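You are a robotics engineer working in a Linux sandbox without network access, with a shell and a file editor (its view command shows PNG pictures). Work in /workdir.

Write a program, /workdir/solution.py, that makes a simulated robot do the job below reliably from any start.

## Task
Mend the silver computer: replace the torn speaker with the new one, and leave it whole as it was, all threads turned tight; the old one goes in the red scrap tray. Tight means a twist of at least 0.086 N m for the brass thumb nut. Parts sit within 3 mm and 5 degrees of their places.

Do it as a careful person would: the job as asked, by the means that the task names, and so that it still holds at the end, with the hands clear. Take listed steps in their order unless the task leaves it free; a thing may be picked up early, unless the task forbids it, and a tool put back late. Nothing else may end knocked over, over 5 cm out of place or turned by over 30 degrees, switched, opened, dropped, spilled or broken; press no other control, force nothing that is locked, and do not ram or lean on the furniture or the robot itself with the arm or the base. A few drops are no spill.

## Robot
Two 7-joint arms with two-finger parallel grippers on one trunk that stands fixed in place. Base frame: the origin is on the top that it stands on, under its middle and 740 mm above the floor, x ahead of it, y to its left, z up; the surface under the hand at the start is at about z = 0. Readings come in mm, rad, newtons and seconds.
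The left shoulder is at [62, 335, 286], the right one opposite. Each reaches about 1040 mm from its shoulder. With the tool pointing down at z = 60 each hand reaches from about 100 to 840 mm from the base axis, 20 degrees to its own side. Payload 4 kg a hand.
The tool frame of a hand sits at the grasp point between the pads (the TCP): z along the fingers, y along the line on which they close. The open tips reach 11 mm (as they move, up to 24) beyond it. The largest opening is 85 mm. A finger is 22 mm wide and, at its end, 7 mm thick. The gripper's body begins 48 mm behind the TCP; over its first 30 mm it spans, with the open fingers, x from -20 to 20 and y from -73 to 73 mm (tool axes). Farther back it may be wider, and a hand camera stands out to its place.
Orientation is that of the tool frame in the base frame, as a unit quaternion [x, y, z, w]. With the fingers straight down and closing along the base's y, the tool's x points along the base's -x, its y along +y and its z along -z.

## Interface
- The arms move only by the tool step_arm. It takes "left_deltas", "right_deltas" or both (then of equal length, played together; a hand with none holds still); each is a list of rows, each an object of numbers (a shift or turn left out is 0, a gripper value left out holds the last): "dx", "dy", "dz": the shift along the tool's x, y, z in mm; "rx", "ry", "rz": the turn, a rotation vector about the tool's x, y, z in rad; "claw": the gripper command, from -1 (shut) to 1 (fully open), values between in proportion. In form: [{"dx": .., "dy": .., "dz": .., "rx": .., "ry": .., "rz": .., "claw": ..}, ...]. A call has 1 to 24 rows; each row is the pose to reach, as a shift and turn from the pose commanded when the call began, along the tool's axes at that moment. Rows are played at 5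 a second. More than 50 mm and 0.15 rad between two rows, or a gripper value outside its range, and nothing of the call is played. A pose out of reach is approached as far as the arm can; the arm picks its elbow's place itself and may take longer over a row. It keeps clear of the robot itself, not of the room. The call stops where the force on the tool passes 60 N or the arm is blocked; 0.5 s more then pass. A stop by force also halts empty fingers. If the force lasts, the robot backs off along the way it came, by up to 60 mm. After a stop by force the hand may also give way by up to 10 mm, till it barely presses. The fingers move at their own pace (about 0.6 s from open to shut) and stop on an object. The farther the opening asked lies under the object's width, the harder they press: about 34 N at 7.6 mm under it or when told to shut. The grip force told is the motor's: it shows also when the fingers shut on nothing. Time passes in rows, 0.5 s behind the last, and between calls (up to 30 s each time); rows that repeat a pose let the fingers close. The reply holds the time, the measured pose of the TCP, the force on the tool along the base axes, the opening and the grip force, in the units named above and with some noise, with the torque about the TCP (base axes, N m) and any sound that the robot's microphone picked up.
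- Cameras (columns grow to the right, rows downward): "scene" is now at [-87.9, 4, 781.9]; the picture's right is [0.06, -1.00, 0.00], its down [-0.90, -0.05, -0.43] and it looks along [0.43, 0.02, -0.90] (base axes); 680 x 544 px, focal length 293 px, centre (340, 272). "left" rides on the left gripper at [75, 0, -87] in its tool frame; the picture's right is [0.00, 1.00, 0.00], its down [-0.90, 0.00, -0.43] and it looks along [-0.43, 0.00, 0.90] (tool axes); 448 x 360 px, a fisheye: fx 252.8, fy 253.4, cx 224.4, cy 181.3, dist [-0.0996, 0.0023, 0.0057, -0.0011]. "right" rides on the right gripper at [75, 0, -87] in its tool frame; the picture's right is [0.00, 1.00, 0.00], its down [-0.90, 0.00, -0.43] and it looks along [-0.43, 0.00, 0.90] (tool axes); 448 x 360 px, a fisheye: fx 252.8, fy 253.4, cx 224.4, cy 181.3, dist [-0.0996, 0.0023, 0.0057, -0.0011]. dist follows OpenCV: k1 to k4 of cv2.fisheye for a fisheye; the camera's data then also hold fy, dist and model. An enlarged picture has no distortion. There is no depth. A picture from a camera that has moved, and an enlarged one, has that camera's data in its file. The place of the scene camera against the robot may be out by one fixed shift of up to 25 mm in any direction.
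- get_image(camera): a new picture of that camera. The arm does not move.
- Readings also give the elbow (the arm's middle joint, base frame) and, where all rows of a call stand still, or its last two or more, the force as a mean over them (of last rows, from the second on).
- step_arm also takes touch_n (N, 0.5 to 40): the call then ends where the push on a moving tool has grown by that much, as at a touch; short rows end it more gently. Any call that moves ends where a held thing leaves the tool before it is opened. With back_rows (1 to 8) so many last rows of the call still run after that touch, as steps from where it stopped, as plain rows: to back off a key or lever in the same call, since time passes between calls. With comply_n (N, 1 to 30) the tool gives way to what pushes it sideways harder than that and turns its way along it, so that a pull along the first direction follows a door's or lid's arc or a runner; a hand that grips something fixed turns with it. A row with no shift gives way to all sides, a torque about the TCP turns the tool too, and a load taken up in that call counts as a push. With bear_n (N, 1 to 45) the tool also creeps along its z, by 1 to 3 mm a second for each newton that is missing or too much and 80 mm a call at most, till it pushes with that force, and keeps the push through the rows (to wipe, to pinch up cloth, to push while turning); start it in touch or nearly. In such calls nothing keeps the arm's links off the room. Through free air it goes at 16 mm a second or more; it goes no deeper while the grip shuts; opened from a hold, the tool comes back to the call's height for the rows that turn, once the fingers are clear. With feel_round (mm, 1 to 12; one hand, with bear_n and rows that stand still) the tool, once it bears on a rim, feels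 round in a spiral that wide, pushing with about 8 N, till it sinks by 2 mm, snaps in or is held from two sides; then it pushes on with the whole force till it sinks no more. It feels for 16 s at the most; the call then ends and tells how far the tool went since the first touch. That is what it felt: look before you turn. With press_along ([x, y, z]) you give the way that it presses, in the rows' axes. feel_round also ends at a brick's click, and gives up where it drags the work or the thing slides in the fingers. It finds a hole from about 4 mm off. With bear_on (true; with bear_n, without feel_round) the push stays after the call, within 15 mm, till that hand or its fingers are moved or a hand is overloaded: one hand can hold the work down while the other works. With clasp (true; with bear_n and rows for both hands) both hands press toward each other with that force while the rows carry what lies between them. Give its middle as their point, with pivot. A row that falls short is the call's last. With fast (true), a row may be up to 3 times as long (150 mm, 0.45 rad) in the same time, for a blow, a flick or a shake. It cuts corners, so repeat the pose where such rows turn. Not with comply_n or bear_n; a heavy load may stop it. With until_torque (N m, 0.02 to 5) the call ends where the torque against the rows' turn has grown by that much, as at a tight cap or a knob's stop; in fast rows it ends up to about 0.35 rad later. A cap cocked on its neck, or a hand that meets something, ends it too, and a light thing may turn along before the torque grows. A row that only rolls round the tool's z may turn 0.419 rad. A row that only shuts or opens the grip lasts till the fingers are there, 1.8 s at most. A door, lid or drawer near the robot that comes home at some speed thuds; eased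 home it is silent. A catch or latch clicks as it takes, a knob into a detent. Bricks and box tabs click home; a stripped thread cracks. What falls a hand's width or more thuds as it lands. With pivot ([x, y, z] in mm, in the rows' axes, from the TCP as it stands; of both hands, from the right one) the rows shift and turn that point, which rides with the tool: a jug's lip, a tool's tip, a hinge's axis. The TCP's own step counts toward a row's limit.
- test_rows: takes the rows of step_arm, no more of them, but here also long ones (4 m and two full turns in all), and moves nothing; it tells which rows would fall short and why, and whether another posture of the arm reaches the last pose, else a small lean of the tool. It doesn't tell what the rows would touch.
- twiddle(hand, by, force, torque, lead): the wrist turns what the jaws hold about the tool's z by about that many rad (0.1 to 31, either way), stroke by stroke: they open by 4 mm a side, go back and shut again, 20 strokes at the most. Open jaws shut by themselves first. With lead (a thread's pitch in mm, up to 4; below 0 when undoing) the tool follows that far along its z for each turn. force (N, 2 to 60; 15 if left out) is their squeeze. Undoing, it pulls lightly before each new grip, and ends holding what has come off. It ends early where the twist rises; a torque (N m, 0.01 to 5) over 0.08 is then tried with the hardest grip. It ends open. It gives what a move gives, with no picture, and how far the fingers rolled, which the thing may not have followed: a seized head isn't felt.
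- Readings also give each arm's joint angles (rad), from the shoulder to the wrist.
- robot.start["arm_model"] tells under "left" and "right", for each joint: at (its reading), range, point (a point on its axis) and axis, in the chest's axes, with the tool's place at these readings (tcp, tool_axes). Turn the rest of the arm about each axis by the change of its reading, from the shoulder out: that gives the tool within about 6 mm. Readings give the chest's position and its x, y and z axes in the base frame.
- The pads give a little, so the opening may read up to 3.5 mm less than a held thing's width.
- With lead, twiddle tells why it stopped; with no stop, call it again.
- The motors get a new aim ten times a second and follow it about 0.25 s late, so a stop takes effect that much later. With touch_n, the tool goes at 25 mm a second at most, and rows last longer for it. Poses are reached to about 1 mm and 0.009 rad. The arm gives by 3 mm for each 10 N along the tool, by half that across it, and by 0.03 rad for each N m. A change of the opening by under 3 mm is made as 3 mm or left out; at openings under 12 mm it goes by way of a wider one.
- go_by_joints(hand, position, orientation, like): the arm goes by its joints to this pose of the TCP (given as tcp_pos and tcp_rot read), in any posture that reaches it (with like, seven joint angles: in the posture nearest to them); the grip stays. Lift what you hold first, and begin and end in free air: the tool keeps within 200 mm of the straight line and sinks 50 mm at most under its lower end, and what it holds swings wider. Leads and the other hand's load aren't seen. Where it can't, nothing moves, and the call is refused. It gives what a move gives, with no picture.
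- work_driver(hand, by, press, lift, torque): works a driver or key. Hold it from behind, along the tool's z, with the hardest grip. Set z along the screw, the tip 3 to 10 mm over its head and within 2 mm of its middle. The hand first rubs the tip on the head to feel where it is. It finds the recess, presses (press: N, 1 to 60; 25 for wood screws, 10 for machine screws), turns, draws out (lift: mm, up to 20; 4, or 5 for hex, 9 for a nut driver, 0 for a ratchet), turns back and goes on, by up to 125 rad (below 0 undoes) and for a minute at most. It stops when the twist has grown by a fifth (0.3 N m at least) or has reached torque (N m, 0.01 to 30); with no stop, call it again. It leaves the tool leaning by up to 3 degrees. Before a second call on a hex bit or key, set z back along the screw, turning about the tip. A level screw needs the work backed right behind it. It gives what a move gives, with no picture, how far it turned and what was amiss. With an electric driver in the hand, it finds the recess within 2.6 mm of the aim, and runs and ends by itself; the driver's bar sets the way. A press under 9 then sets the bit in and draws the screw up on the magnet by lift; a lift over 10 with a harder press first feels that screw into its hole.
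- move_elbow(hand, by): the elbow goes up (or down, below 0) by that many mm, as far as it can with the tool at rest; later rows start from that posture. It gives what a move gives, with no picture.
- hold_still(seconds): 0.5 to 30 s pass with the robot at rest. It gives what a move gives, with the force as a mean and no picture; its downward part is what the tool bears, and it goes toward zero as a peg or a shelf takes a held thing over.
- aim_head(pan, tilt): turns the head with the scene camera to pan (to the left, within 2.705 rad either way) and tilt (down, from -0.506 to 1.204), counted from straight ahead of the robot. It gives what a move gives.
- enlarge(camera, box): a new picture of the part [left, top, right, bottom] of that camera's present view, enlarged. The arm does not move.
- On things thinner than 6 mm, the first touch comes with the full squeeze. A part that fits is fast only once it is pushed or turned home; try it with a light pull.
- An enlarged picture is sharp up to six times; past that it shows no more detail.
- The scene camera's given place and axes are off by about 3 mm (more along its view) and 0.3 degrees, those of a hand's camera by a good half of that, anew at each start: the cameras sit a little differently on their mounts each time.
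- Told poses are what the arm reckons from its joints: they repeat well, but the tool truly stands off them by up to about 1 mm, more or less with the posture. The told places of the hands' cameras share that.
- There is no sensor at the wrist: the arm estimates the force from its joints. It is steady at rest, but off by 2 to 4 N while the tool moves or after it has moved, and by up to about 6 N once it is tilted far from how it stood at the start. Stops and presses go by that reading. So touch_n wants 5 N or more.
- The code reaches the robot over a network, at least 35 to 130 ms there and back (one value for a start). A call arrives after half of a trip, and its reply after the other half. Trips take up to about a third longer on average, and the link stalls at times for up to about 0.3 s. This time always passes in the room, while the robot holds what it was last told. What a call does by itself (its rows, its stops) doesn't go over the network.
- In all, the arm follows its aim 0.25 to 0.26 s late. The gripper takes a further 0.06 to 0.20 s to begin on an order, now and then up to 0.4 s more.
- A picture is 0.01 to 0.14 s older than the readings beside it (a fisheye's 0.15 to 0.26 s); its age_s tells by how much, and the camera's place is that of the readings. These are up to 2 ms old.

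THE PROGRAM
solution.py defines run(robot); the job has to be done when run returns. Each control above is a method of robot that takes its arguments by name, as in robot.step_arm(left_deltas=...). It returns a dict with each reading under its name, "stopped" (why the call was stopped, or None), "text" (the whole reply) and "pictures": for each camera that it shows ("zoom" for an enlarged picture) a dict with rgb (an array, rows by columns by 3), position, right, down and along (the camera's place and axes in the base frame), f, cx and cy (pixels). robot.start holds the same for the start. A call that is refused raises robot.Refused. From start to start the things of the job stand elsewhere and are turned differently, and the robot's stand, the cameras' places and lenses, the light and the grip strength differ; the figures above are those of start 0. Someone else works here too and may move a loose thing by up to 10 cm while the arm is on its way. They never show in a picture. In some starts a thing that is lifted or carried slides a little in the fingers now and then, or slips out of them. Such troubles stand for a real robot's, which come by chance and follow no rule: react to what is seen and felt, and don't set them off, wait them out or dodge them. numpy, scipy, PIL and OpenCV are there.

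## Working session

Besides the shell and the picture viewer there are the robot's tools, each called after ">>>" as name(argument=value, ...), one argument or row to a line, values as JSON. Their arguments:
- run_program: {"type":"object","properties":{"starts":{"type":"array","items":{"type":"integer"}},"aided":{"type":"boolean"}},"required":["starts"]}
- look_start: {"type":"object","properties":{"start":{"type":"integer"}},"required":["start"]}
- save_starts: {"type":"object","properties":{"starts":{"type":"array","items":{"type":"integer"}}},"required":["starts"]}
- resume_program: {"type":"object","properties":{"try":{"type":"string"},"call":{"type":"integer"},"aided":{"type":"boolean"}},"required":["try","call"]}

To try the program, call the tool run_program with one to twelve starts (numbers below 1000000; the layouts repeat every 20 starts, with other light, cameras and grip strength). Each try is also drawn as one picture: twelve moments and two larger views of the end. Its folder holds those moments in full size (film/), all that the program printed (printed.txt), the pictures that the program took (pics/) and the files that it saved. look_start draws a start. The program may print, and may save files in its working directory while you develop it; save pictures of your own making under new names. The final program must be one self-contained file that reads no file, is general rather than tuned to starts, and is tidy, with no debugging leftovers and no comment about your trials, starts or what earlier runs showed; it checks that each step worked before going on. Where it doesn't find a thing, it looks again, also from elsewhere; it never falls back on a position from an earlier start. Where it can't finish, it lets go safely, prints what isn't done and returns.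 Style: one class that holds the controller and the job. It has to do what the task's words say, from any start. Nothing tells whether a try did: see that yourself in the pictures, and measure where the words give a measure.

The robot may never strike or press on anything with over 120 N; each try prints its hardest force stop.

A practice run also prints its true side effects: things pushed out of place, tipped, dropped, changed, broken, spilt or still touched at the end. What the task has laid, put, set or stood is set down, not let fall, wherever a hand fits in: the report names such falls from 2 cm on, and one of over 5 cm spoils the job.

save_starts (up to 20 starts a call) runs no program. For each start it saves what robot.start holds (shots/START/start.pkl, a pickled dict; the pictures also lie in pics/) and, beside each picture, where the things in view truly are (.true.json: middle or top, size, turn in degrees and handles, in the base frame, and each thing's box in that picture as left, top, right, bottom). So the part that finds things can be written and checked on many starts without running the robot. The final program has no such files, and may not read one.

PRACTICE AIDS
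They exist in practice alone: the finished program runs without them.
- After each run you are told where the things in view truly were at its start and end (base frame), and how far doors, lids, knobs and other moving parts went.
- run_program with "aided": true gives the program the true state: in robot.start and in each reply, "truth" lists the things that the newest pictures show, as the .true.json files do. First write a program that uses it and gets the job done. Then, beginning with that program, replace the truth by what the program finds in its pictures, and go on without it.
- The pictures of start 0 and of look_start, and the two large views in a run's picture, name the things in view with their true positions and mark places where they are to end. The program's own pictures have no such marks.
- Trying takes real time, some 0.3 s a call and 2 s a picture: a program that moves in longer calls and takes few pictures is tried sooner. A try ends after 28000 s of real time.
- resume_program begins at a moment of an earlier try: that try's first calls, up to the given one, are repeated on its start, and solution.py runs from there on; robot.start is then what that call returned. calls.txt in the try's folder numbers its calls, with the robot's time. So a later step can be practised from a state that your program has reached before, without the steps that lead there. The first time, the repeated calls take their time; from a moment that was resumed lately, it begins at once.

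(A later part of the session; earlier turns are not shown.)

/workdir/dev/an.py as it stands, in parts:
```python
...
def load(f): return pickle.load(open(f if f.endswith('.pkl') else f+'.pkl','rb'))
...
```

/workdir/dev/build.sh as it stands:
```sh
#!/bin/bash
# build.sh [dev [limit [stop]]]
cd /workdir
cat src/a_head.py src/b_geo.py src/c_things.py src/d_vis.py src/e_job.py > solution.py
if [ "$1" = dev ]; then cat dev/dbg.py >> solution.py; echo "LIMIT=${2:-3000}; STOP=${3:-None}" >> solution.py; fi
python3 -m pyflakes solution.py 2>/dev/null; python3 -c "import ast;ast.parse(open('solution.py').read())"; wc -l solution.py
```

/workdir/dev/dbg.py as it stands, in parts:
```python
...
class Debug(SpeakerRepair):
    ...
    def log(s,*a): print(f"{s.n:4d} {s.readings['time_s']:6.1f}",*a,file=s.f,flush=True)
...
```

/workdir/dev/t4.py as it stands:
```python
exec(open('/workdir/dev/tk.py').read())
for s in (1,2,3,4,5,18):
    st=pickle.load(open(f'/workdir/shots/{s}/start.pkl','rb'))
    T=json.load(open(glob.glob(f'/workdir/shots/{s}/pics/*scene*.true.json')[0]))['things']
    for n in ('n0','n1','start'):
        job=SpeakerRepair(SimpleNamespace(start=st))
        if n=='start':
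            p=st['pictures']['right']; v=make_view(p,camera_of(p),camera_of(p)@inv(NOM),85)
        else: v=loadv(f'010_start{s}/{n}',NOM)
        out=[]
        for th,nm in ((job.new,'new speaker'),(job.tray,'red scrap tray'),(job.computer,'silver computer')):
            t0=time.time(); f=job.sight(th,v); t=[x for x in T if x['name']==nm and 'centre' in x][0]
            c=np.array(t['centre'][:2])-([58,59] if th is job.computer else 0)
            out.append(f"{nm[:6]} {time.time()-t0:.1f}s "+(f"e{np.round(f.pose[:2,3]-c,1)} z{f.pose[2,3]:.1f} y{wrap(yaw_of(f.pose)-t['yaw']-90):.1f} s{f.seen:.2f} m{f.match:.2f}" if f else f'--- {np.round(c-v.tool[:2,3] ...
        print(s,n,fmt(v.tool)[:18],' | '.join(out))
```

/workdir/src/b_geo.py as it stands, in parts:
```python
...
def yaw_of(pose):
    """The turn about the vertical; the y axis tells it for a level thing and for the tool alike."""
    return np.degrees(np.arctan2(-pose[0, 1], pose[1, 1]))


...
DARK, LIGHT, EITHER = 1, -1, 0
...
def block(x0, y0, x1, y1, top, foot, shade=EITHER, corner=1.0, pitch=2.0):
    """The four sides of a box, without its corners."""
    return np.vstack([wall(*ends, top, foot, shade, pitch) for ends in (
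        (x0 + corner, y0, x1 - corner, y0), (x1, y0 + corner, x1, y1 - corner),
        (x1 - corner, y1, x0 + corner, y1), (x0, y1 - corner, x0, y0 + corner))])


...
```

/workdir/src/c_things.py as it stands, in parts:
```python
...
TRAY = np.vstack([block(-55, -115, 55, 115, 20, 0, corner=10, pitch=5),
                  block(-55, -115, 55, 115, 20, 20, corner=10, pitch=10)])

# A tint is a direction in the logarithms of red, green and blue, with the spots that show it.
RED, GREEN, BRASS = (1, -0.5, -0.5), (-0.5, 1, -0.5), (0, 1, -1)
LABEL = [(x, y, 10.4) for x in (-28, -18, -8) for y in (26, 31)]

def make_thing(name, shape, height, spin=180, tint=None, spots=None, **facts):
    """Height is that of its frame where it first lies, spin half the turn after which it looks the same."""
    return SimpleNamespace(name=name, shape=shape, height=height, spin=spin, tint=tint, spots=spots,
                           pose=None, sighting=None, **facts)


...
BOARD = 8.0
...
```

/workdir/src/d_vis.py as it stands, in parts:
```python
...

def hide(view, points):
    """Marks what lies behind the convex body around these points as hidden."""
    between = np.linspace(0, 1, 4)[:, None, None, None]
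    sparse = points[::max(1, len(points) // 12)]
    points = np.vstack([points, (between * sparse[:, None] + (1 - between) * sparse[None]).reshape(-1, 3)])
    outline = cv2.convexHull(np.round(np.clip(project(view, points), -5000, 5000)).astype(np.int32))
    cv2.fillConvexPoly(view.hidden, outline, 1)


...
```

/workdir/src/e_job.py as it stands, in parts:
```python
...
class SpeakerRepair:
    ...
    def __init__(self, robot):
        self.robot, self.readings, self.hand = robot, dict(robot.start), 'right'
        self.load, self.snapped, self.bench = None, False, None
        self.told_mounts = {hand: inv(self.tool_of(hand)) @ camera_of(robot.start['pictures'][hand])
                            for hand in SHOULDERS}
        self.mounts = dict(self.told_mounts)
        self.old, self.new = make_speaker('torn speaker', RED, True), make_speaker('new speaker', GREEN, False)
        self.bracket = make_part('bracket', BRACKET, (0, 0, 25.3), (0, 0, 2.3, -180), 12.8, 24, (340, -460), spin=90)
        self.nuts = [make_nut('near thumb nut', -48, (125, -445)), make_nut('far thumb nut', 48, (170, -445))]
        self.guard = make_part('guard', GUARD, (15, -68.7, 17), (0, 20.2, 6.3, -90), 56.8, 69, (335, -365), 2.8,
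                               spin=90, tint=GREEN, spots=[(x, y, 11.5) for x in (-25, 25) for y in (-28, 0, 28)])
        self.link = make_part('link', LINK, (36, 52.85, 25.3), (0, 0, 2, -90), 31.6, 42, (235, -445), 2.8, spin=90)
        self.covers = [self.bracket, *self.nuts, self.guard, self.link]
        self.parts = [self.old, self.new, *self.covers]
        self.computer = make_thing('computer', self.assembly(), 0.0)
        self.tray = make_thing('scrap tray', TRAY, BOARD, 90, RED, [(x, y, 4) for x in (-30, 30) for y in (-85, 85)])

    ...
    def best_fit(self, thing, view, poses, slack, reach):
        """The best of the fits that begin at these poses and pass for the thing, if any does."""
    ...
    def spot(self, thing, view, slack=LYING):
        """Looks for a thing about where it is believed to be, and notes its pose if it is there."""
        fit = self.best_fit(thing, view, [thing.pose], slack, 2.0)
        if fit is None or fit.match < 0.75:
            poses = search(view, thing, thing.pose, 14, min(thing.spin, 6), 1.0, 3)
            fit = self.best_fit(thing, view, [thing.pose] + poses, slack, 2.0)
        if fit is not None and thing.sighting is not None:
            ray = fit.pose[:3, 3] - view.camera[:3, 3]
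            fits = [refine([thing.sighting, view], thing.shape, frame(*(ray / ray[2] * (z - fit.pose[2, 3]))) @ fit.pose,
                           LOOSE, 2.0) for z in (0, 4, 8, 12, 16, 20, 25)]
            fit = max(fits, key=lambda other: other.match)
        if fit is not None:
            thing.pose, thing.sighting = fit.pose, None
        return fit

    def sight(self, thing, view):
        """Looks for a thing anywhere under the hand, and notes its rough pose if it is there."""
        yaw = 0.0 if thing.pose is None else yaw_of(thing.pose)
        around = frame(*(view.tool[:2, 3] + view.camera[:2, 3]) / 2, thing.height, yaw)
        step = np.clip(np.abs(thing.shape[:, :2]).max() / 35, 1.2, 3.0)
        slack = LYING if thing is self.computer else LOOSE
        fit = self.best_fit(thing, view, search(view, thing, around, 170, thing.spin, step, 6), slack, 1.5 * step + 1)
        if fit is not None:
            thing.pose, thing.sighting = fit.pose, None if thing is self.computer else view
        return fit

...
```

View /workdir/pics/m1.png

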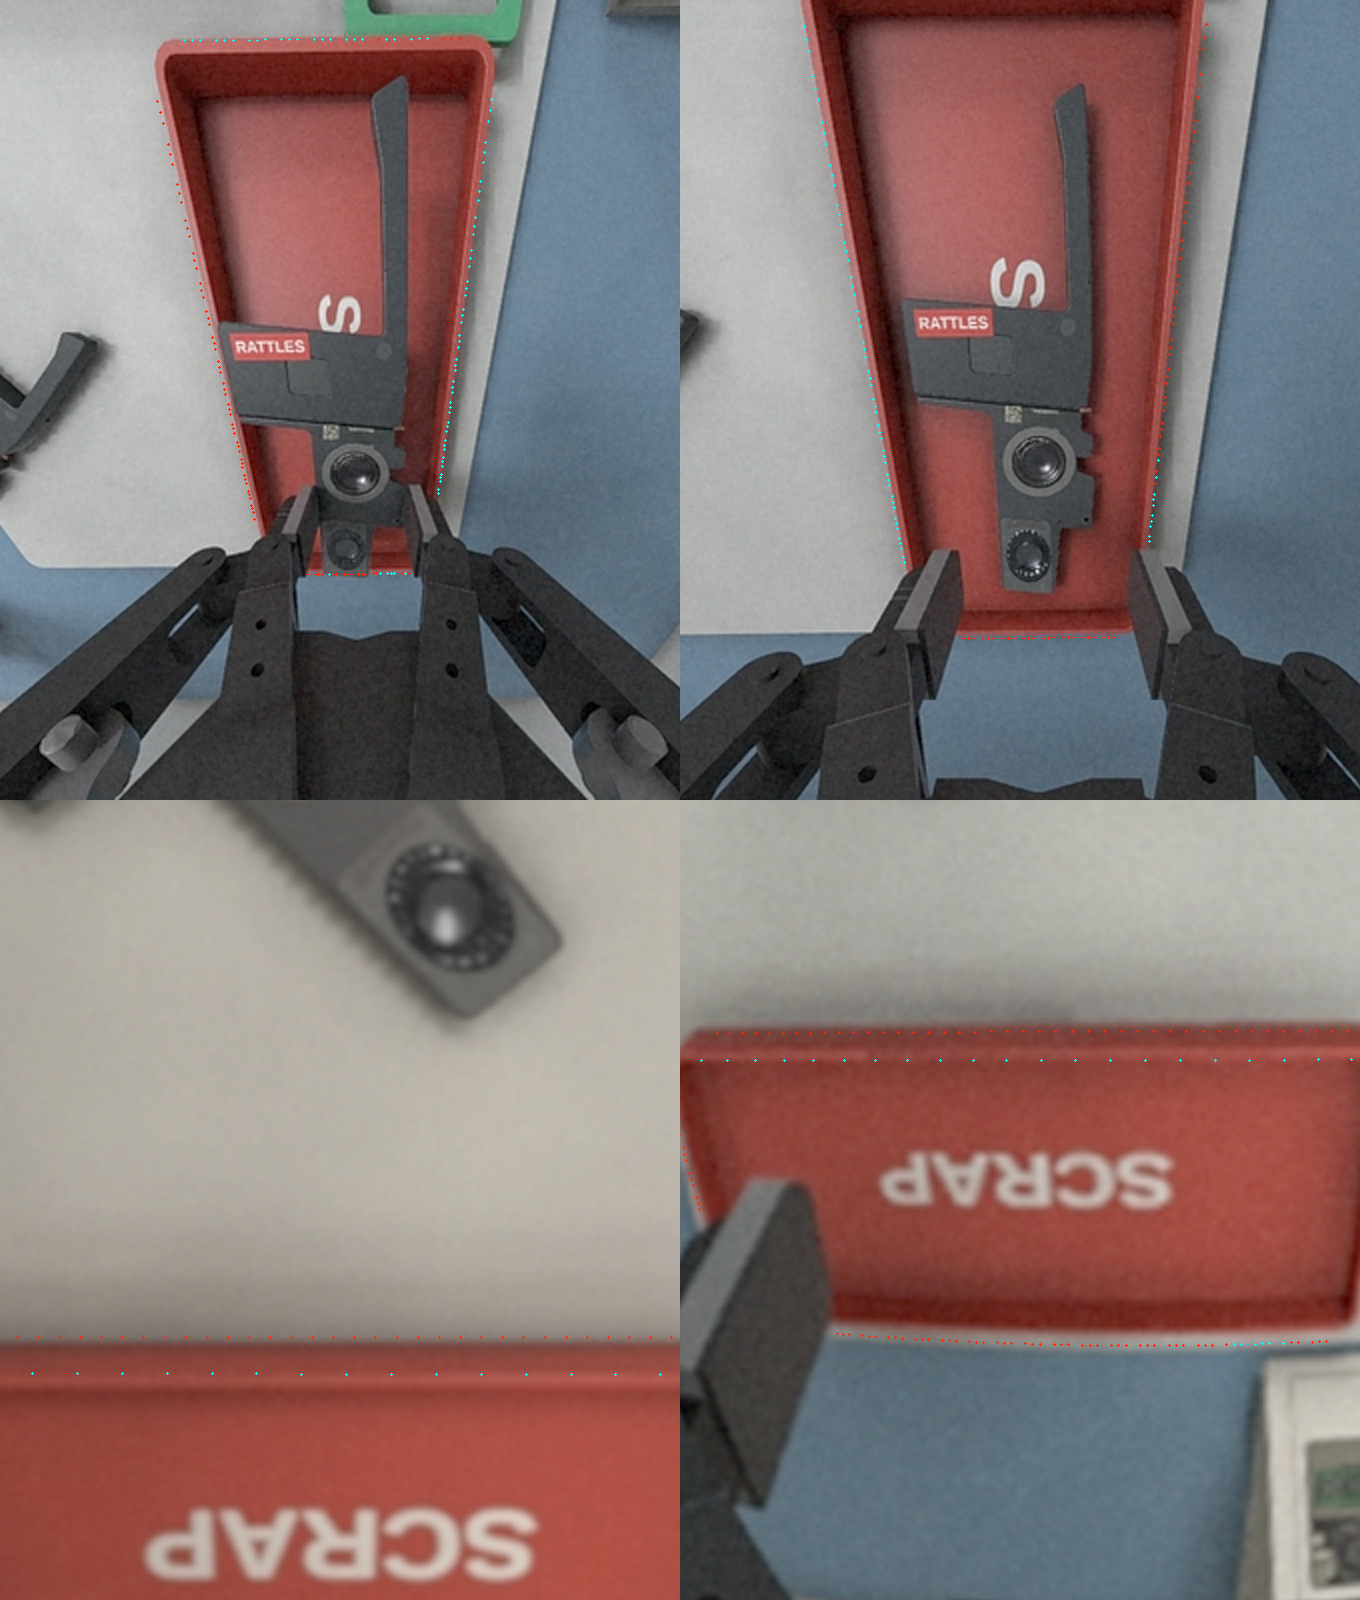

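```bash
cd /workdir; python3 - <<'E'
p='/workdir/src/d_vis.py'; s=open(p).read()
s=s.replace('''def hide(view, points):''','''def in_tint(view, tint):
    """The same view, in which only what has a tint is bright."""
    pixels = np.clip(np.log(view.pixels + 20) @ np.float32(tint), 0.15, 0.55) * 400
    return SimpleNamespace(**{**vars(view), 'pixels': np.dstack([pixels] * 3)})


def hide(view, points):''')
open(p,'w').write(s)
p='/workdir/src/c_things.py'; s=open(p).read()
a=s.index('TRAY = '); b=s.index('\n\n# A tint')
s=s[:a]+'TRAY = block(-54.2, -114.2, 54.2, 114.2, 19.5, 0, LIGHT, corner=10, pitch=4)'+s[b:]
open(p,'w').write(s)
p='/workdir/src/e_job.py'; s=open(p).read()
s=s.replace("make_thing('scrap tray', TRAY, BOARD, 90, RED, [(x, y, 4) for x in (-30, 30) for y in (-85, 85)])","make_thing('scrap tray', TRAY, BOARD, 90)")
s=s.replace('''        fit = self.best_fit(thing, view, [thing.pose], slack, 2.0)
''','''        view = in_tint(view, RED) if thing is self.tray else view
        fit = self.best_fit(thing, view, [thing.pose], slack, 2.0)
''')
s=s.replace('''        yaw = 0.0 if thing.pose is None else yaw_of(thing.pose)
''','''        view = in_tint(view, RED) if thing is self.tray else view
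        yaw = 0.0 if thing.pose is None else yaw_of(thing.pose)
''')
open(p,'w').write(s)
E
python3 dev/t4.py | sed 's/new sp[^|]*|//; s/| silver.*//'; dev/build.sh dev 2700
```

```text
1 n0 (330.23,-149.96,19  red sc 0.2s e[ 0.3 -2.3] z9.4 y-0.2 s0.99 m1.00 
1 n1 (330.24,-149.88,19  red sc 0.2s e[ 0.6 -1.1] z10.0 y-0.2 s0.99 m0.99 
1 start (446.41,-111.20,32  red sc 0.2s e[ 1.2 -1.1] z9.6 y-0.4 s1.00 m0.71 
2 n0 (330.42,-150.36,20  red sc 0.2s e[-0.9 -0.9] z9.8 y0.1 s0.91 m1.00 
2 n1 (330.42,-150.25,20  red sc 0.2s --- [106.   9.] 
2 start (504.29,-204.55,27  red sc 0.2s e[ 0.7 -1.8] z12.7 y0.0 s1.00 m0.99 
3 n0 (329.86,-148.51,19  red sc 0.2s e[-0.1  1.5] z8.5 y0.2 s0.88 m1.00 
3 n1 (329.85,-148.41,19  red sc 0.2s --- [106.  57.] 
3 start (368.41,-68.82,346  red sc 0.2s e[1.  2.1] z7.5 y0.2 s1.00 m1.00 
4 n0 (328.91,-148.70,20  red sc 0.2s e[-2.6 -0.9] z8.6 y-0.0 s0.93 m1.00 
4 n1 (328.90,-149.00,20  red sc 0.2s e[-2.7 -0.6] z9.6 y-0.1 s0.93 m1.00 
4 start (375.47,-7.67,348.  red sc 0.2s e[-3.6  0.3] z9.2 y-0.1 s1.00 m1.00 
5 n0 (328.04,-148.39,20  red sc 0.2s e[-2.9 -0.6] z7.6 y0.0 s0.89 m1.00 
5 n1 (328.49,-148.56,20  red sc 0.2s --- [108. -42.] 
5 start (495.54,-219.22,25  red sc 0.2s e[-0.9  0.2] z8.8 y-0.1 s1.00 m0.99 
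18 n0 (328.73,-150.99,19  red sc 0.2s e[-3.3 -2. ] z11.5 y-0.2 s0.93 m1.00 
18 n1 (328.66,-150.84,19  red sc 0.2s e[-3.7 -0.4] z11.7 y-0.1 s0.94 m1.00 
18 start (480.23,-252.74,25  red sc 0.2s e[-2.3 -1.5] z12.6 y-0.1 s1.00 m1.00 
922 solution.py
```

>>> run_program(
  starts=[0,1,2,3],
  aided=true,
)

```text
start 0: the program ran to its end; ended at 398 s after 202 calls; force stops 0; side effects: none; picture: runs/016_start0/film.png
truly, at the start (base frame, mm): new speaker middle [220.0, -143.0, 14.0], turned -144.0 degrees; speaker bracket middle [251.0, 130.0, 30.0], turned -90.0 degrees; brass thumb nut middle [203.0, 130.0, 33.0], turned -90.0 degrees; brass thumb nut middle [299.0, 130.0, 33.0], turned -90.0 degrees; green speaker guard middle [266.0, 61.0, 23.0], turned -90.0 degrees; white speaker link middle [287.0, 183.0, 30.0], turned -90.0 degrees; torn speaker middle [253.0, 115.0, 20.0], turned -90.0 degrees; red scrap tray top [436.0, -141.0, 12.0], turned -90.0 degrees; speaker leaflet middle [630.0, 207.0, 133.0], turned -89.0 degrees; red scrap tray middle [436.0, -141.0, 18.0], turned -90.0 degrees; silver computer middle [309.0, 189.0, 22.0], turned -90.0 degrees; repair work board middle [351.0, 159.0, 4.0], turned -90.0 degrees
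truly, at the end (base frame, mm): new speaker middle [220.0, -143.0, 14.0], turned -144.0 degrees; speaker bracket middle [591.0, -326.0, 5.0], turned -90.0 degrees; brass thumb nut middle [376.0, -313.0, 5.0], turned -157.0 degrees; brass thumb nut middle [420.0, -313.0, 5.0], turned -156.0 degrees; green speaker guard middle [586.0, -233.0, 6.0], turned -90.0 degrees; white speaker link middle [486.0, -313.0, 4.0], turned -90.0 degrees; torn speaker middle [428.0, -137.0, 18.0], turned -89.0 degrees; red scrap tray top [436.0, -140.0, 12.0], turned -90.0 degrees; red scrap tray middle [436.0, -140.0, 18.0], turned -90.0 degrees; purple cloth middle [375.0, 710.0, 14.0], its own corners [[257.0, 761.0, 12.0], [280.0, 652.0, 1.0], [426.0, 612.0, 1.0], [464.0, 821.0, 1.0]], 34% lying open
Trouble: row 1 steps farther than a row can; nothing moved.
Trouble: the left hand did not get where it was to go.
Trouble: the left hand did not get where it was to go.
Trouble: the left hand did not get where it was to go.
Trouble: the left hand did not get where it was to go.
Trouble: the left hand did not get where it was to go.
Trouble: the left hand did not get where it was to go.
Not done: fit the new speaker; fit the bracket; fit the near thumb nut; tighten the near thumb nut; fit the far thumb nut; tighten the far thumb nut; fit the guard; fit the link.
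calls 202 real 435

start 1: the program ran to its end; ended at 446 s after 242 calls; force stops 0; side effects: none; picture: runs/016_start1/film.png
truly, at the start (base frame, mm): new speaker middle [173.0, -146.0, 14.0], turned 160.0 degrees; speaker bracket middle [201.0, 130.0, 30.0], turned -90.0 degrees; brass thumb nut middle [153.0, 130.0, 33.0], turned -90.0 degrees; brass thumb nut middle [249.0, 130.0, 33.0], turned -90.0 degrees; green speaker guard middle [216.0, 61.0, 23.0], turned -90.0 degrees; white speaker link middle [237.0, 183.0, 30.0], turned -90.0 degrees; torn speaker middle [203.0, 115.0, 20.0], turned -90.0 degrees; red scrap tray top [386.0, -141.0, 12.0], turned -90.0 degrees; red scrap tray middle [386.0, -141.0, 18.0], turned -90.0 degrees; speaker leaflet middle [567.0, 170.0, 133.0], turned -90.0 degrees; silver computer middle [259.0, 189.0, 22.0], turned -90.0 degrees; repair work board middle [301.0, 159.0, 4.0], turned -90.0 degrees
truly, at the end (base frame, mm): new speaker middle [173.0, -146.0, 14.0], turned 160.0 degrees; speaker bracket middle [541.0, -329.0, 5.0], turned -90.0 degrees; brass thumb nut middle [325.0, -312.0, 5.0], turned -158.0 degrees; brass thumb nut middle [370.0, -313.0, 5.0], turned -158.0 degrees; green speaker guard middle [535.0, -234.0, 6.0], turned -90.0 degrees; white speaker link middle [436.0, -314.0, 4.0], turned -90.0 degrees; torn speaker middle [378.0, -138.0, 18.0], turned -90.0 degrees; red scrap tray top [386.0, -141.0, 12.0], turned -90.0 degrees; silver computer middle [260.0, 189.0, 22.0], turned -90.0 degrees; repair work board middle [301.0, 159.0, 4.0], turned -90.0 degrees; red scrap tray middle [386.0, -141.0, 18.0], turned -90.0 degrees; speaker leaflet middle [567.0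, 170.0, 133.0], turned -90.0 degrees
Trouble: the guard does not come away.
Trouble: row 1 steps farther than a row can; nothing moved.
Trouble: the left hand did not get where it was to go.
Trouble: the left hand did not get where it was to go.
Trouble: the left hand did not get where it was to go.
Trouble: the left hand did not get where it was to go.
Trouble: the left hand did not get where it was to go.
Trouble: the left hand did not get where it was to go.
Trouble: row 1 steps farther than a row can; nothing moved.
Trouble: row 1 steps farther than a row can; nothing moved.
Trouble: row 1 steps farther than a row can; nothing moved.
Trouble: row 1 steps farther than a row can; nothing moved.
Trouble: row 1 steps farther than a row can; nothing moved.
Trouble: row 1 steps farther than a row can; nothing moved.
Trouble: row 1 steps farther than a row can; nothing moved.
Not done: fit the new speaker; fit the bracket; fit the near thumb nut; tighten the near thumb nut; fit the far thumb nut; tighten the far thumb nut; fit the guard; fit the link.
calls 242 real 473

start 2: the program ran to its end; ended at 980 s after 333 calls; force stops 0; side effects: none; picture: runs/016_start2/film.png
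truly, at the start (base frame, mm): new speaker middle [240.0, -178.0, 14.0], turned 48.0 degrees; speaker bracket middle [251.0, 130.0, 30.0], turned -90.0 degrees; brass thumb nut middle [203.0, 130.0, 33.0], turned -90.0 degrees; brass thumb nut middle [299.0, 130.0, 33.0], turned -90.0 degrees; green speaker guard middle [266.0, 61.0, 23.0], turned -90.0 degrees; white speaker link middle [287.0, 183.0, 30.0], turned -90.0 degrees; torn speaker middle [253.0, 115.0, 20.0], turned -90.0 degrees; red scrap tray top [436.0, -141.0, 12.0], turned -90.0 degrees; red scrap tray middle [436.0, -141.0, 18.0], turned -90.0 degrees; silver computer middle [309.0, 189.0, 22.0], turned -90.0 degrees; repair work board middle [351.0, 159.0, 4.0], turned -90.0 degrees; speaker leaflet middle [625.0, 197.0, 133.0], turned -89.0 degrees
truly, at the end (base frame, mm): new speaker middle [256.0, 112.0, 20.0], turned -90.0 degrees; speaker bracket middle [254.0, 128.0, 30.0], turned -90.0 degrees; brass thumb nut middle [206.0, 128.0, 33.0], turned -165.0 degrees; brass thumb nut middle [302.0, 129.0, 33.0], turned -76.0 degrees; green speaker guard middle [269.0, 59.0, 23.0], turned -90.0 degrees; white speaker link middle [289.0, 182.0, 30.0], turned -89.0 degrees; torn speaker middle [431.0, -139.0, 18.0], turned -90.0 degrees; red scrap tray top [436.0, -141.0, 12.0], turned -90.0 degrees; red scrap tray middle [436.0, -141.0, 18.0], turned -90.0 degrees; purple cloth middle [375.0, 710.0, 14.0], its own corners [[257.0, 761.0, 12.0], [280.0, 652.0, 1.0], [426.0, 612.0, 1.0], [464.0, 821.0, 1.0]], 34% lying open
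The speaker is replaced.
calls 333 real 1007

start 3: the program ran to its end; ended at 970 s after 330 calls; force stops 0; side effects: none; picture: runs/016_start3/film.png
truly, at the start (base frame, mm): new speaker middle [213.0, -72.0, 14.0], turned -125.0 degrees; speaker bracket middle [251.0, 180.0, 30.0], turned -90.0 degrees; brass thumb nut middle [203.0, 180.0, 33.0], turned -90.0 degrees; brass thumb nut middle [299.0, 180.0, 33.0], turned -90.0 degrees; green speaker guard middle [266.0, 111.0, 23.0], turned -90.0 degrees; white speaker link middle [287.0, 233.0, 30.0], turned -90.0 degrees; torn speaker middle [252.0, 165.0, 20.0], turned -90.0 degrees; red scrap tray top [436.0, -91.0, 12.0], turned -90.0 degrees; speaker leaflet middle [629.0, 231.0, 133.0], turned -90.0 degrees; silver computer middle [309.0, 239.0, 22.0], turned -90.0 degrees; repair work board middle [351.0, 209.0, 4.0], turned -90.0 degrees; red scrap tray middle [436.0, -91.0, 18.0], turned -90.0 degrees
truly, at the end (base frame, mm): new speaker middle [249.0, 167.0, 20.0], turned -91.0 degrees; speaker bracket middle [247.0, 183.0, 30.0], turned -92.0 degrees; brass thumb nut middle [199.0, 183.0, 33.0], turned -138.0 degrees; brass thumb nut middle [295.0, 182.0, 33.0], turned 167.0 degrees; green speaker guard middle [262.0, 113.0, 23.0], turned -91.0 degrees; white speaker link middle [284.0, 235.0, 30.0], turned -91.0 degrees; torn speaker middle [429.0, -91.0, 18.0], turned -88.0 degrees; red scrap tray top [436.0, -90.0, 12.0], turned -90.0 degrees; red scrap tray middle [436.0, -90.0, 18.0], turned -90.0 degrees; purple cloth middle [375.0, 760.0, 14.0], its own corners [[257.0, 811.0, 12.0], [280.0, 702.0, 1.0], [426.0, 662.0, 1.0], [464.0, 871.0, 1.0]],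 34% lying open; silver computer middle [306.0, 241.0, 22.0], turned -91.0 degrees
Trouble: the guard does not come away.
The speaker is replaced.
calls 330 real 1036
```

```bash
cd /workdir; grep -v "^ *[0-9]* *[0-9.]*     [smt]" runs/016_start2/log.txt | sed 's/TRUE ([^)]*)//' | cut -c1-150
```

```text
   0    0.0 ===== survey real 0
   5   12.0 v0 sight new speaker NOT FOUND 
   5   12.0 v0 sight scrap tray NOT FOUND 
   5   12.0 v0 sight computer (252.1,129.7,0.3 y0.0 t0.0) seen 0.98 match 0.77  tilt 0 ERR 1.1 -0.3 0.3 0.0
   7   15.7 v1 sight new speaker (240.9,-178.5,8.7 y137.2 t0.2) seen 1.00 match 0.82  tilt 0 ERR 0.9 -0.5 0.7 -0.8
   7   15.7 v1 sight scrap tray (435.9,-140.9,9.8 y0.1 t0.2) seen 0.93 match 1.00  tilt 0 ERR -0.1 0.1 1.8 0.1
   9   19.8 v2 spot computer (251.4,129.5,1.3 y0.0 t0.0) seen 0.95 match 0.78  tilt 0 ERR 0.4 -0.5 1.3 0.0
  12   26.4 v3 spot computer (252.0,129.6,1.4 y0.1 t0.0) seen 0.96 match 0.88  tilt 0 ERR 1.0 -0.4 1.4 0.1
  12   26.4 ===== take_off link real 21
  14   30.0 v4 spot computer (251.8,130.0,0.2 y-0.0 t0.0) seen 0.46 match 0.82  tilt 0 ERR 0.8 0.0 0.2 -0.0
  16   33.4   lower gap 0.3 off [0.1 0.3]
  21   41.9 v5 load link (489.3,-316.0,42.9 y0.0 t1.4) seen 0.69 match 1.00  tilt 0 ERR 1.3 -0.1 -2.1 0.0
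  21   41.9       in hand [-1.6  0.   1.8] [ 0.   1.5 -0.1]
  24   48.4   lower gap -1.5 off [0.3 0.5]
  28   53.1 v6 spot link (489.0,-314.9,-1.7 y0.0 t0.3) seen 1.00 match 0.98  tilt 0 ERR 1.0 -0.8 -1.7 0.0
  28   53.1 ===== take_off guard real 44
  30   57.3 v7 spot computer (252.1,129.5,0.1 y-0.0 t0.0) seen 0.86 match 0.81  tilt 0 ERR 1.1 -0.5 0.1 -0.0
  33   62.0   lower gap 0.1 off [0.1 0.2]
  38   70.8 v8 load guard (589.0,-235.2,47.0 y0.2 t0.4) seen 0.73 match 0.80  tilt 1 ERR 1.0 -0.2 0.0 0.2
  38   70.8       in hand [-0.6 -0.5  1.4] [-0.   0.2 -0. ]
  40   76.1   lower gap -0.7 off [ 0.2 -0. ]
  44   80.7 v9 spot guard (589.0,-235.1,-0.2 y0.1 t0.6) seen 1.00 match 0.87  tilt 0 ERR 0.9 -1.2 -0.2 0.1
  44   80.7 ===== take_off far thumb nut real 72
  46   84.7 v10 spot computer (251.8,129.5,-0.1 y0.0 t0.1) seen 0.75 match 0.78  tilt 0 ERR 0.8 -0.5 -0.1 0.0
  48   87.9   lower gap -0.3 off [-0.3 -0.1]
  86  184.7 v11 load far thumb nut (425.0,-316.2,46.0 y0.2 t0.2) seen 0.67 match 0.94  tilt 0 ERR 0.9 -1.2 -2.0 -0.0
  86  184.7       in hand [-1.6 -0.6  1.6] [-0.1  0.2 -0. ]
  88  189.7   lower gap -2.1 off [-0.  -0.4]
  92  194.4 v12 spot far thumb nut (424.2,-315.3,-2.4 y0.2 t0.6) seen 1.00 match 0.93  tilt 0 ERR 1.2 -1.2 -2.4 -0.0
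  92  194.4 ===== take_off near thumb nut real 216
  94  198.8 v13 spot computer (252.3,129.3,-0.2 y0.1 t0.0) seen 0.70 match 0.67  tilt 0 ERR 1.3 -0.7 -0.2 0.1
  96  202.8   lower gap -0.4 off [-0.1  0.5]
 134  298.9 v14 load near thumb nut (377.2,-316.2,47.9 y-0.1 t1.1) seen 0.66 match 0.73  tilt 0 ERR 1.2 -0.3 -1.1 0.0
 134  298.9       in hand [ 0.  -0.2  0.9] [0.  1.4 0. ]
 137  305.1   lower gap -0.2 off [0.4 0.7]
 141  309.9 v15 spot near thumb nut (379.0,-315.0,-1.1 y0.3 t0.8) seen 1.00 match 0.95  tilt 0 ERR 1.0 -0.9 -1.1 -0.0
 141  309.9 ===== take_off bracket real 355
 143  314.1 v16 spot computer (252.9,129.0,-0.2 y0.2 t0.1) seen 0.83 match 0.76  tilt 0 ERR 0.9 -1.0 -0.2 0.2
 145  317.6   lower gap -0.3 off [-0.9  0.6]
 151  328.5 v17 load bracket (591.0,-331.6,46.9 y0.4 t0.4) seen 0.77 match 0.92  tilt 0 ERR 0.0 -0.6 -1.1 0.4
 151  328.5       in hand [-1.5 -0.5 -0.3] [-0.   0.5 -0.1]
 154  334.9   lower gap -0.6 off [ 0.4 -0.1]
 158  339.6 v18 spot bracket (594.2,-331.1,-1.3 y0.3 t0.5) seen 1.00 match 0.94  tilt 0 ERR 0.2 -1.1 -1.3 0.3
 158  339.6 ===== scrap torn speaker real 381
 160  344.2 v19 spot computer (253.0,129.3,-0.1 y0.0 t0.1) seen 0.75 match 0.80  tilt 0 ERR 1.0 -0.7 -0.1 0.0
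 162  347.9   lower gap 0.3 off [0.4 0.6]
 167  356.0 v20 load torn speaker (430.9,-141.1,42.7 y0.1 t0.6) seen 0.82 match 0.92  tilt 1 ERR 0.8 -1.0 0.7 -0.9
 167  356.0       in hand [-0.8 -1.2  1.3] [-0.2 -0.1 -0.1]
 167  356.0 v20 spot scrap tray (437.0,-140.5,8.6 y-0.1 t0.6) seen 0.93 match 0.88  tilt 0 ERR 0.9 0.5 0.6 -0.1
 169  360.5   lower gap -1.8 off [ 0.  -0.1]
 173  364.5 v21 spot torn speaker (432.0,-140.3,11.5 y-0.2 t0.0) seen 0.94 match 0.72  tilt 0 ERR 1.0 -1.2 -0.5 -0.2
 173  364.5 ===== fit new speaker real 407
 175  367.1 v22 spot new speaker (241.1,-178.6,7.5 y137.0 t0.3) seen 1.00 match 0.78  tilt 0 ERR 1.1 -0.6 -0.5 -1.0
 177  370.9   lower gap 0.3 off [ 0.3 -0. ]
 182  379.8 v23 load new speaker (294.7,-108.2,44.5 y35.5 t2.1) seen 0.41 match 0.88  tilt 2 ERR 0.8 -1.4 3.5 -0.5
 182  379.8       in hand [-0.6  0.   0.7] [   3.4    0.2 -179.7]
 185  385.2   lower gap -0.3 off [0.1 0. ]
 189  389.4 v24 spot new speaker (295.1,-109.7,7.7 y35.5 t0.5) seen 0.81 match 0.79  tilt 0 ERR 1.1 -0.7 -0.3 -0.5
 192  396.0 v25 spot new speaker (295.3,-109.6,7.5 y35.4 t0.5) seen 0.94 match 0.92  tilt 0 ERR 1.2 -0.6 -0.5 -0.6
 194  399.9   lower gap -0.1 off [-0.2 -0.1]
 200  409.2 v26 load new speaker (255.7,114.9,44.5 y-0.4 t1.0) seen 0.80 match 0.83  tilt 1 ERR 1.7 -1.2 0.5 -0.4
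 200  409.2       in hand [ 0.1 -1.1  0.8] [-0.1  1.   0.4]
 200  409.2 v26 spot computer (253.2,128.2,-0.2 y0.2 t0.1) seen 0.54 match 0.88  tilt 0 ERR 1.2 -1.8 -0.2 0.2
 203  414.5   lower gap -0.8 off [-1.5  0.3]
 207  418.8 v27 spot new speaker (255.4,112.9,14.4 y-0.1 t0.5) seen 0.93 match 0.71  tilt 0 ERR 1.4 -1.0 -0.6 -0.1
 207  418.8 ===== fit bracket real 456
 209  423.5 v28 spot bracket (594.3,-330.8,-1.2 y0.3 t0.5) seen 1.00 match 0.95  tilt 0 ERR 0.3 -0.8 -1.2 0.3
 212  429.0   lower gap 0.3 off [0.5 0.4]
 217  439.1 v29 load bracket (253.4,128.1,46.6 y0.1 t0.3) seen 0.75 match 0.84  tilt 1 ERR 0.4 -0.9 -0.4 0.1
 217  439.1       in hand [-1.9 -0.6 -0.3] [-0.1  0.1  0. ]
 217  439.1 v29 spot computer (253.0,128.7,-0.1 y0.3 t0.1) seen 0.71 match 0.72  tilt 0 ERR 1.0 -1.3 -0.1 0.3
 219  442.6   lower gap 9.4 off [0.7 0.7]
 221  445.1   lower gap 9.3 off [0.8 0.5]
 223  447.9   lower gap 9.3 off [0.6 1.2]
 225  450.8   lower gap 9.5 off [0.4 0.2]
 227  455.1   lower gap 0.3 off [-0.7  0.8]
 231  458.7 v30 spot bracket (252.7,128.3,25.0 y0.1 t0.6) seen 1.00 match 0.82  tilt 0 ERR 0.7 -0.7 -1.0 0.1
 231  458.7 ===== fit near thumb nut real 492
 233  462.9 v31 spot near thumb nut (379.1,-315.2,-1.2 y0.3 t0.8) seen 1.00 match 0.92  tilt 0 ERR 1.1 -1.2 -1.2 -0.0
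 235  467.2   lower gap 0.2 off [ 0.3 -0.1]
 240  476.2 v32 load near thumb nut (205.8,127.8,44.9 y0.3 t0.1) seen 0.67 match 0.90  tilt 0 ERR 0.8 -1.2 -2.1 -0.0
 240  476.2       in hand [-0.8 -0.7  1.3] [0.  0.3 0. ]
 240  476.2 v32 spot computer (253.3,129.0,-0.0 y0.4 t0.1) seen 0.67 match 0.68  tilt 0 ERR 1.3 -1.0 -0.0 0.4
 242  480.1   lower gap 4.6 off [0.  0.3]
 247  495.1   lower gap -2.4 off [ 0.1 -0.2]
 252  508.1 ===== tighten near thumb nut real 541
 263  685.7 ===== fit far thumb nut real 707
 265  690.0 v33 spot far thumb nut (424.4,-315.0,-2.5 y0.2 t0.6) seen 1.00 match 0.95  tilt 0 ERR 1.4 -1.0 -2.5 -0.0
 267  694.5   lower gap -0.2 off [-0.3 -0.4]
 273  704.9 v34 load far thumb nut (302.0,127.7,45.6 y0.2 t0.8) seen 0.66 match 0.85  tilt 1 ERR 1.0 -2.3 -3.4 -0.0
 273  704.9       in hand [-1.3 -0.3  1.1] [ 0.1  0.7 -0. ]
 273  704.9 v34 spot computer (254.5,127.8,-0.1 y0.4 t0.1) seen 0.68 match 0.72  tilt 0 ERR 1.5 -1.2 -0.1 0.4
 276  710.2   lower gap 3.8 off [0.5 0.5]
 281  726.1   lower gap -1.2 off [-0.6  0.1]
 286  740.1 ===== tighten far thumb nut real 768
 297  911.1 ===== fit guard real 948
 299  915.2 v35 spot guard (589.7,-234.8,-0.0 y0.7 t0.6) seen 1.00 match 0.93  tilt 0 ERR 1.7 -0.9 -0.0 0.7
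 301  919.5   lower gap -0.4 off [-0.2  0.2]
 307  930.2 v36 load guard (271.9,59.4,47.7 y0.3 t0.6) seen 0.71 match 0.79  tilt 0 ERR 0.9 -0.6 -0.3 0.3
 307  930.2       in hand [-0.7 -0.4  0.1] [ 0.1  0.4 -0.1]
 307  930.2 v36 spot computer (254.5,127.0,-0.2 y0.5 t0.1) seen 0.66 match 0.78  tilt 0 ERR 1.5 -2.0 -0.2 0.5
 309  934.6   lower gap 1.0 off [-0.8  0.4]
 314  942.8 v37 spot guard (270.5,58.8,16.9 y0.8 t0.3) seen 1.00 match 0.97  tilt 0 ERR 1.5 -0.3 -0.1 0.8
 314  942.8 ===== fit link real 974
 316  947.0 v38 spot link (488.7,-314.6,-1.7 y0.1 t0.3) seen 1.00 match 0.86  tilt 0 ERR 0.7 -0.5 -1.7 0.1
 318  951.3   lower gap 0.8 off [ 0.6 -0.1]
 324  961.9 v39 load link (291.9,180.3,47.7 y0.1 t0.1) seen 0.69 match 0.88  tilt 0 ERR 1.9 -0.7 -1.3 0.1
 324  961.9       in hand [-0.1 -0.   0.9] [-0.1 -0.   0.4]
 324  961.9 v39 spot computer (254.7,127.9,0.1 y0.5 t0.1) seen 0.39 match 0.78  tilt 0 ERR 0.7 -0.1 0.1 -0.5
 326  966.0   lower gap 0.1 off [-0.6 -0.4]
 331  973.8 v40 spot link (290.4,181.5,25.6 y1.0 t0.1) seen 1.00 match 0.93  tilt 0 ERR 1.4 -0.5 -0.4 0.0
 331  973.8 ===== rest real 1004
```

```bash
cd /workdir; grep -A16 "===== fit new" runs/016_start0/log.txt | cut -c1-250; grep -A12 "===== fit new" runs/016_start1/log.txt | cut -c1-250;  grep -A12 "===== take_off guard" runs/016_start1/log.txt | cut -c1-200; python3 -c "
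import pickle
for i in (0,1,2,3): print(pickle.load(open(f'shots/{i}/start.pkl','rb'))['left_joint angles'])"
```

```text
 176  366.2 ===== fit new speaker real 414
 177  367.8     step_ right_d=4 (442.9,-178.8,130.1 y-90.3 t2.3) F [-0.4, 0.2, -0.5] o 52.9 
 178  369.9     step_ right_d=8 (519.2,-280.4,219.9 y-90.2 t0.3) F [-0.2, 0.7, -0.4] o 52.9 
 179  373.6     step_ left_de=22 (323.3,277.4,247.4 y78.8 t0.5) F [-0.9, 0.1, 0.4] o 57.1 left hand out of reach, approached as far as the arm can: row 11 (row 11: joint 6, 7 at its end (1 is at the s
 180  373.6 !!!!! Refused('row 1 steps farther than a row can; nothing moved')
 181  374.6     step_ left_de=1 (323.3,277.4,247.4 y78.9 t0.4) F [-1.3, 0.1, 0.0] o 67.2 
 182  375.4     move_ hand=left by=100 (323.3,277.4,247.4 y78.9 t0.4) F [-1.3, 0.0, 0.0] o 67.2 left hand out of reach, approached as far as the arm can: row 1
 183  376.7     step_ left_de=21 (322.2,277.4,247.4 y78.9 t0.4) F [-1.1, 0.0, -0.3] o 57.1 left hand out of reach, approached as far as the arm can: row 1 (row 1: joint 6, 7 at its end (1 is at the sho
 183  376.7 !!!!! RuntimeError('the left hand did not get where it was to go')
 184  377.8     step_ left_de=1 (322.1,277.1,246.7 y78.9 t0.4) F [-1.1, -0.2, -0.2] o 67.2 
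 185  378.7     move_ hand=left by=100 (322.1,277.1,246.7 y78.9 t0.4) F [-1.0, -0.2, -0.2] o 67.2 left hand out of reach, approached as far as the arm can: row 1
 186  379.9     step_ left_de=21 (321.2,277.1,246.4 y78.9 t0.4) F [-0.8, -0.4, 0.2] o 57.1 left hand out of reach, approached as far as the arm can: row 1 (row 1: joint 6, 7 at its end (1 is at the sho
 186  379.9 !!!!! RuntimeError('the left hand did not get where it was to go')
 187  380.9     step_ left_de=1 (321.2,277.1,246.3 y79.4 t0.4) F [-0.7, -0.2, 0.3] o 67.2 
 188  381.7     move_ hand=left by=100 (321.2,277.1,246.4 y79.4 t0.4) F [-1.0, -0.3, 0.4] o 67.2 left hand out of reach, approached as far as the arm can: row 1
 189  382.9     step_ left_de=21 (320.2,277.2,245.4 y79.4 t0.4) F [-0.2, -0.4, 0.5] o 57.1 left hand out of reach, approached as far as the arm can: row 1 (row 1: joint 6, 7 at its end (1 is at the sho
 189  382.9 !!!!! RuntimeError('the left hand did not get where it was to go')
 183  388.8 ===== fit new speaker real 434
 184  390.5     step_ right_d=4 (391.5,-180.2,129.7 y-91.1 t3.2) F [-0.2, -0.5, -2.0] o 53.6 
 185  392.9     step_ right_d=9 (519.6,-280.6,219.7 y-89.9 t0.2) F [0.0, 0.7, -1.4] o 53.6 
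 186  394.1     move_ hand=left by=100 (399.9,539.8,349.9 y-0.0 t0.0) F [0.7, -0.1, -0.3] o 85.2 left hand out of reach, approached as far as the arm can: row 1
 187  398.2     step_ left_de=22 (228.5,112.7,176.2 y-125.7 t0.3) F [-1.1, 0.5, 0.0] o 57.2 left hand out of reach, approached as far as the arm can: row 17 (row 17: joint 1, 7 at its end (1 is at the s
 188  398.2 !!!!! Refused('row 1 steps farther than a row can; nothing moved')
 189  399.5     step_ left_de=1 (228.7,112.9,176.2 y-125.6 t0.3) F [-1.1, 0.4, 0.2] o 67.2 
 190  400.4     move_ hand=left by=100 (228.7,112.9,176.2 y-125.6 t0.3) F [-1.0, 0.4, 0.1] o 67.2 left hand out of reach, approached as far as the arm can: row 1
 191  401.7     step_ left_de=13 (228.7,112.9,176.2 y-125.6 t0.3) F [-1.0, 0.5, 0.1] o 57.2 left hand out of reach, approached as far as the arm can: row 1 (row 1: joint 1, 7 at its end (1 is at the sho
 191  401.7 !!!!! RuntimeError('the left hand did not get where it was to go')
 192  402.7     step_ left_de=1 (228.7,112.9,176.2 y-125.6 t0.3) F [-1.0, 0.4, 0.0] o 67.2 
 193  403.6     move_ hand=left by=100 (228.7,112.9,176.2 y-125.6 t0.3) F [-1.0, 0.4, 0.1] o 67.2 left hand out of reach, approached as far as the arm can: row 1
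 194  404.9     step_ left_de=13 (228.0,112.5,175.4 y-126.1 t0.4) F [-1.6, -0.1, 0.0] o 57.2 left hand out of reach, approached as far as the arm can: row 1 (row 1: joint 1, 7 at its end (1 is at the sho
  27   52.8 ===== take_off guard real 47
  28   57.1     step_ right_d=18 (213.6,82.3,72.0 y-90.2 t0.6) F [1.4, -0.3, 0.6] o 68.8 
  29   57.1 v7 spot computer (201.3,131.2,0.0 y-0.2 t0.1) seen 0.84 match 0.79 TRUE (201.0,130.0,0.0 y-0.0 t0.0) tilt 0 ERR 0.3 1.2 0.0 -0.2
  30   58.4     step_ right_d=3 (216.3,83.4,72.0 y-90.3 t0.1) F [-0.3, 1.1, 0.0] o 68.8 
  31   59.8     step_ right_d=4 touch_n=8 (216.1,82.4,55.2 y-90.2 t0.4) F [-0.6, -0.1, 0.6] o 68.8 
  32   62.2     step_ right_d=9 touch_n=6 (216.8,82.7,42.9 y-90.2 t0.2) F [1.1, -0.1, 0.8] o 68.8 
  32   62.2   lower gap -0.1 off [ 0.7 -0. ]
  33   63.9     step_ right_d=1 (215.8,83.1,43.4 y-90.2 t0.2) F [-2.6, -0.1, 0.7] o 57.2 heard: pop
  34   65.6     step_ right_d=7 touch_n=12 (216.1,82.6,43.2 y-90.2 t0.1) F [-0.2, -2.4, 0.2] o 57.2 heard: snap|stopped in row 5 (right hand): TOUCH now l
  34   65.6 !!!!! RuntimeError('the guard does not come away')
  35   66.9     step_ right_d=1 (216.4,82.6,44.4 y-90.2 t0.1) F [-0.9, -2.2, -0.9] o 67.2 
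  36   68.7     step_ right_d=6 touch_n=15 (215.6,82.8,73.1 y-90.2 t0.1) F [-0.5, -0.1, -2.0] o 67.2 
  37   69.9     step_ right_d=3 (216.8,82.8,72.8 y-90.1 t0.4) F [-0.3, -1.0, -3.7] o 69.9 
[0.457, 0.546, 0.866, 1.356, -0.412, 1.422, -2.747]
[2.155, -0.578, 1.267, 1.709, 0.548, 1.616, 2.229]
[-0.791, 0.504, -1.539, 1.766, 0.515, 1.384, 2.292]
[-0.848, 0.452, -1.258, 1.681, 0.442, 1.333, 2.653]
```

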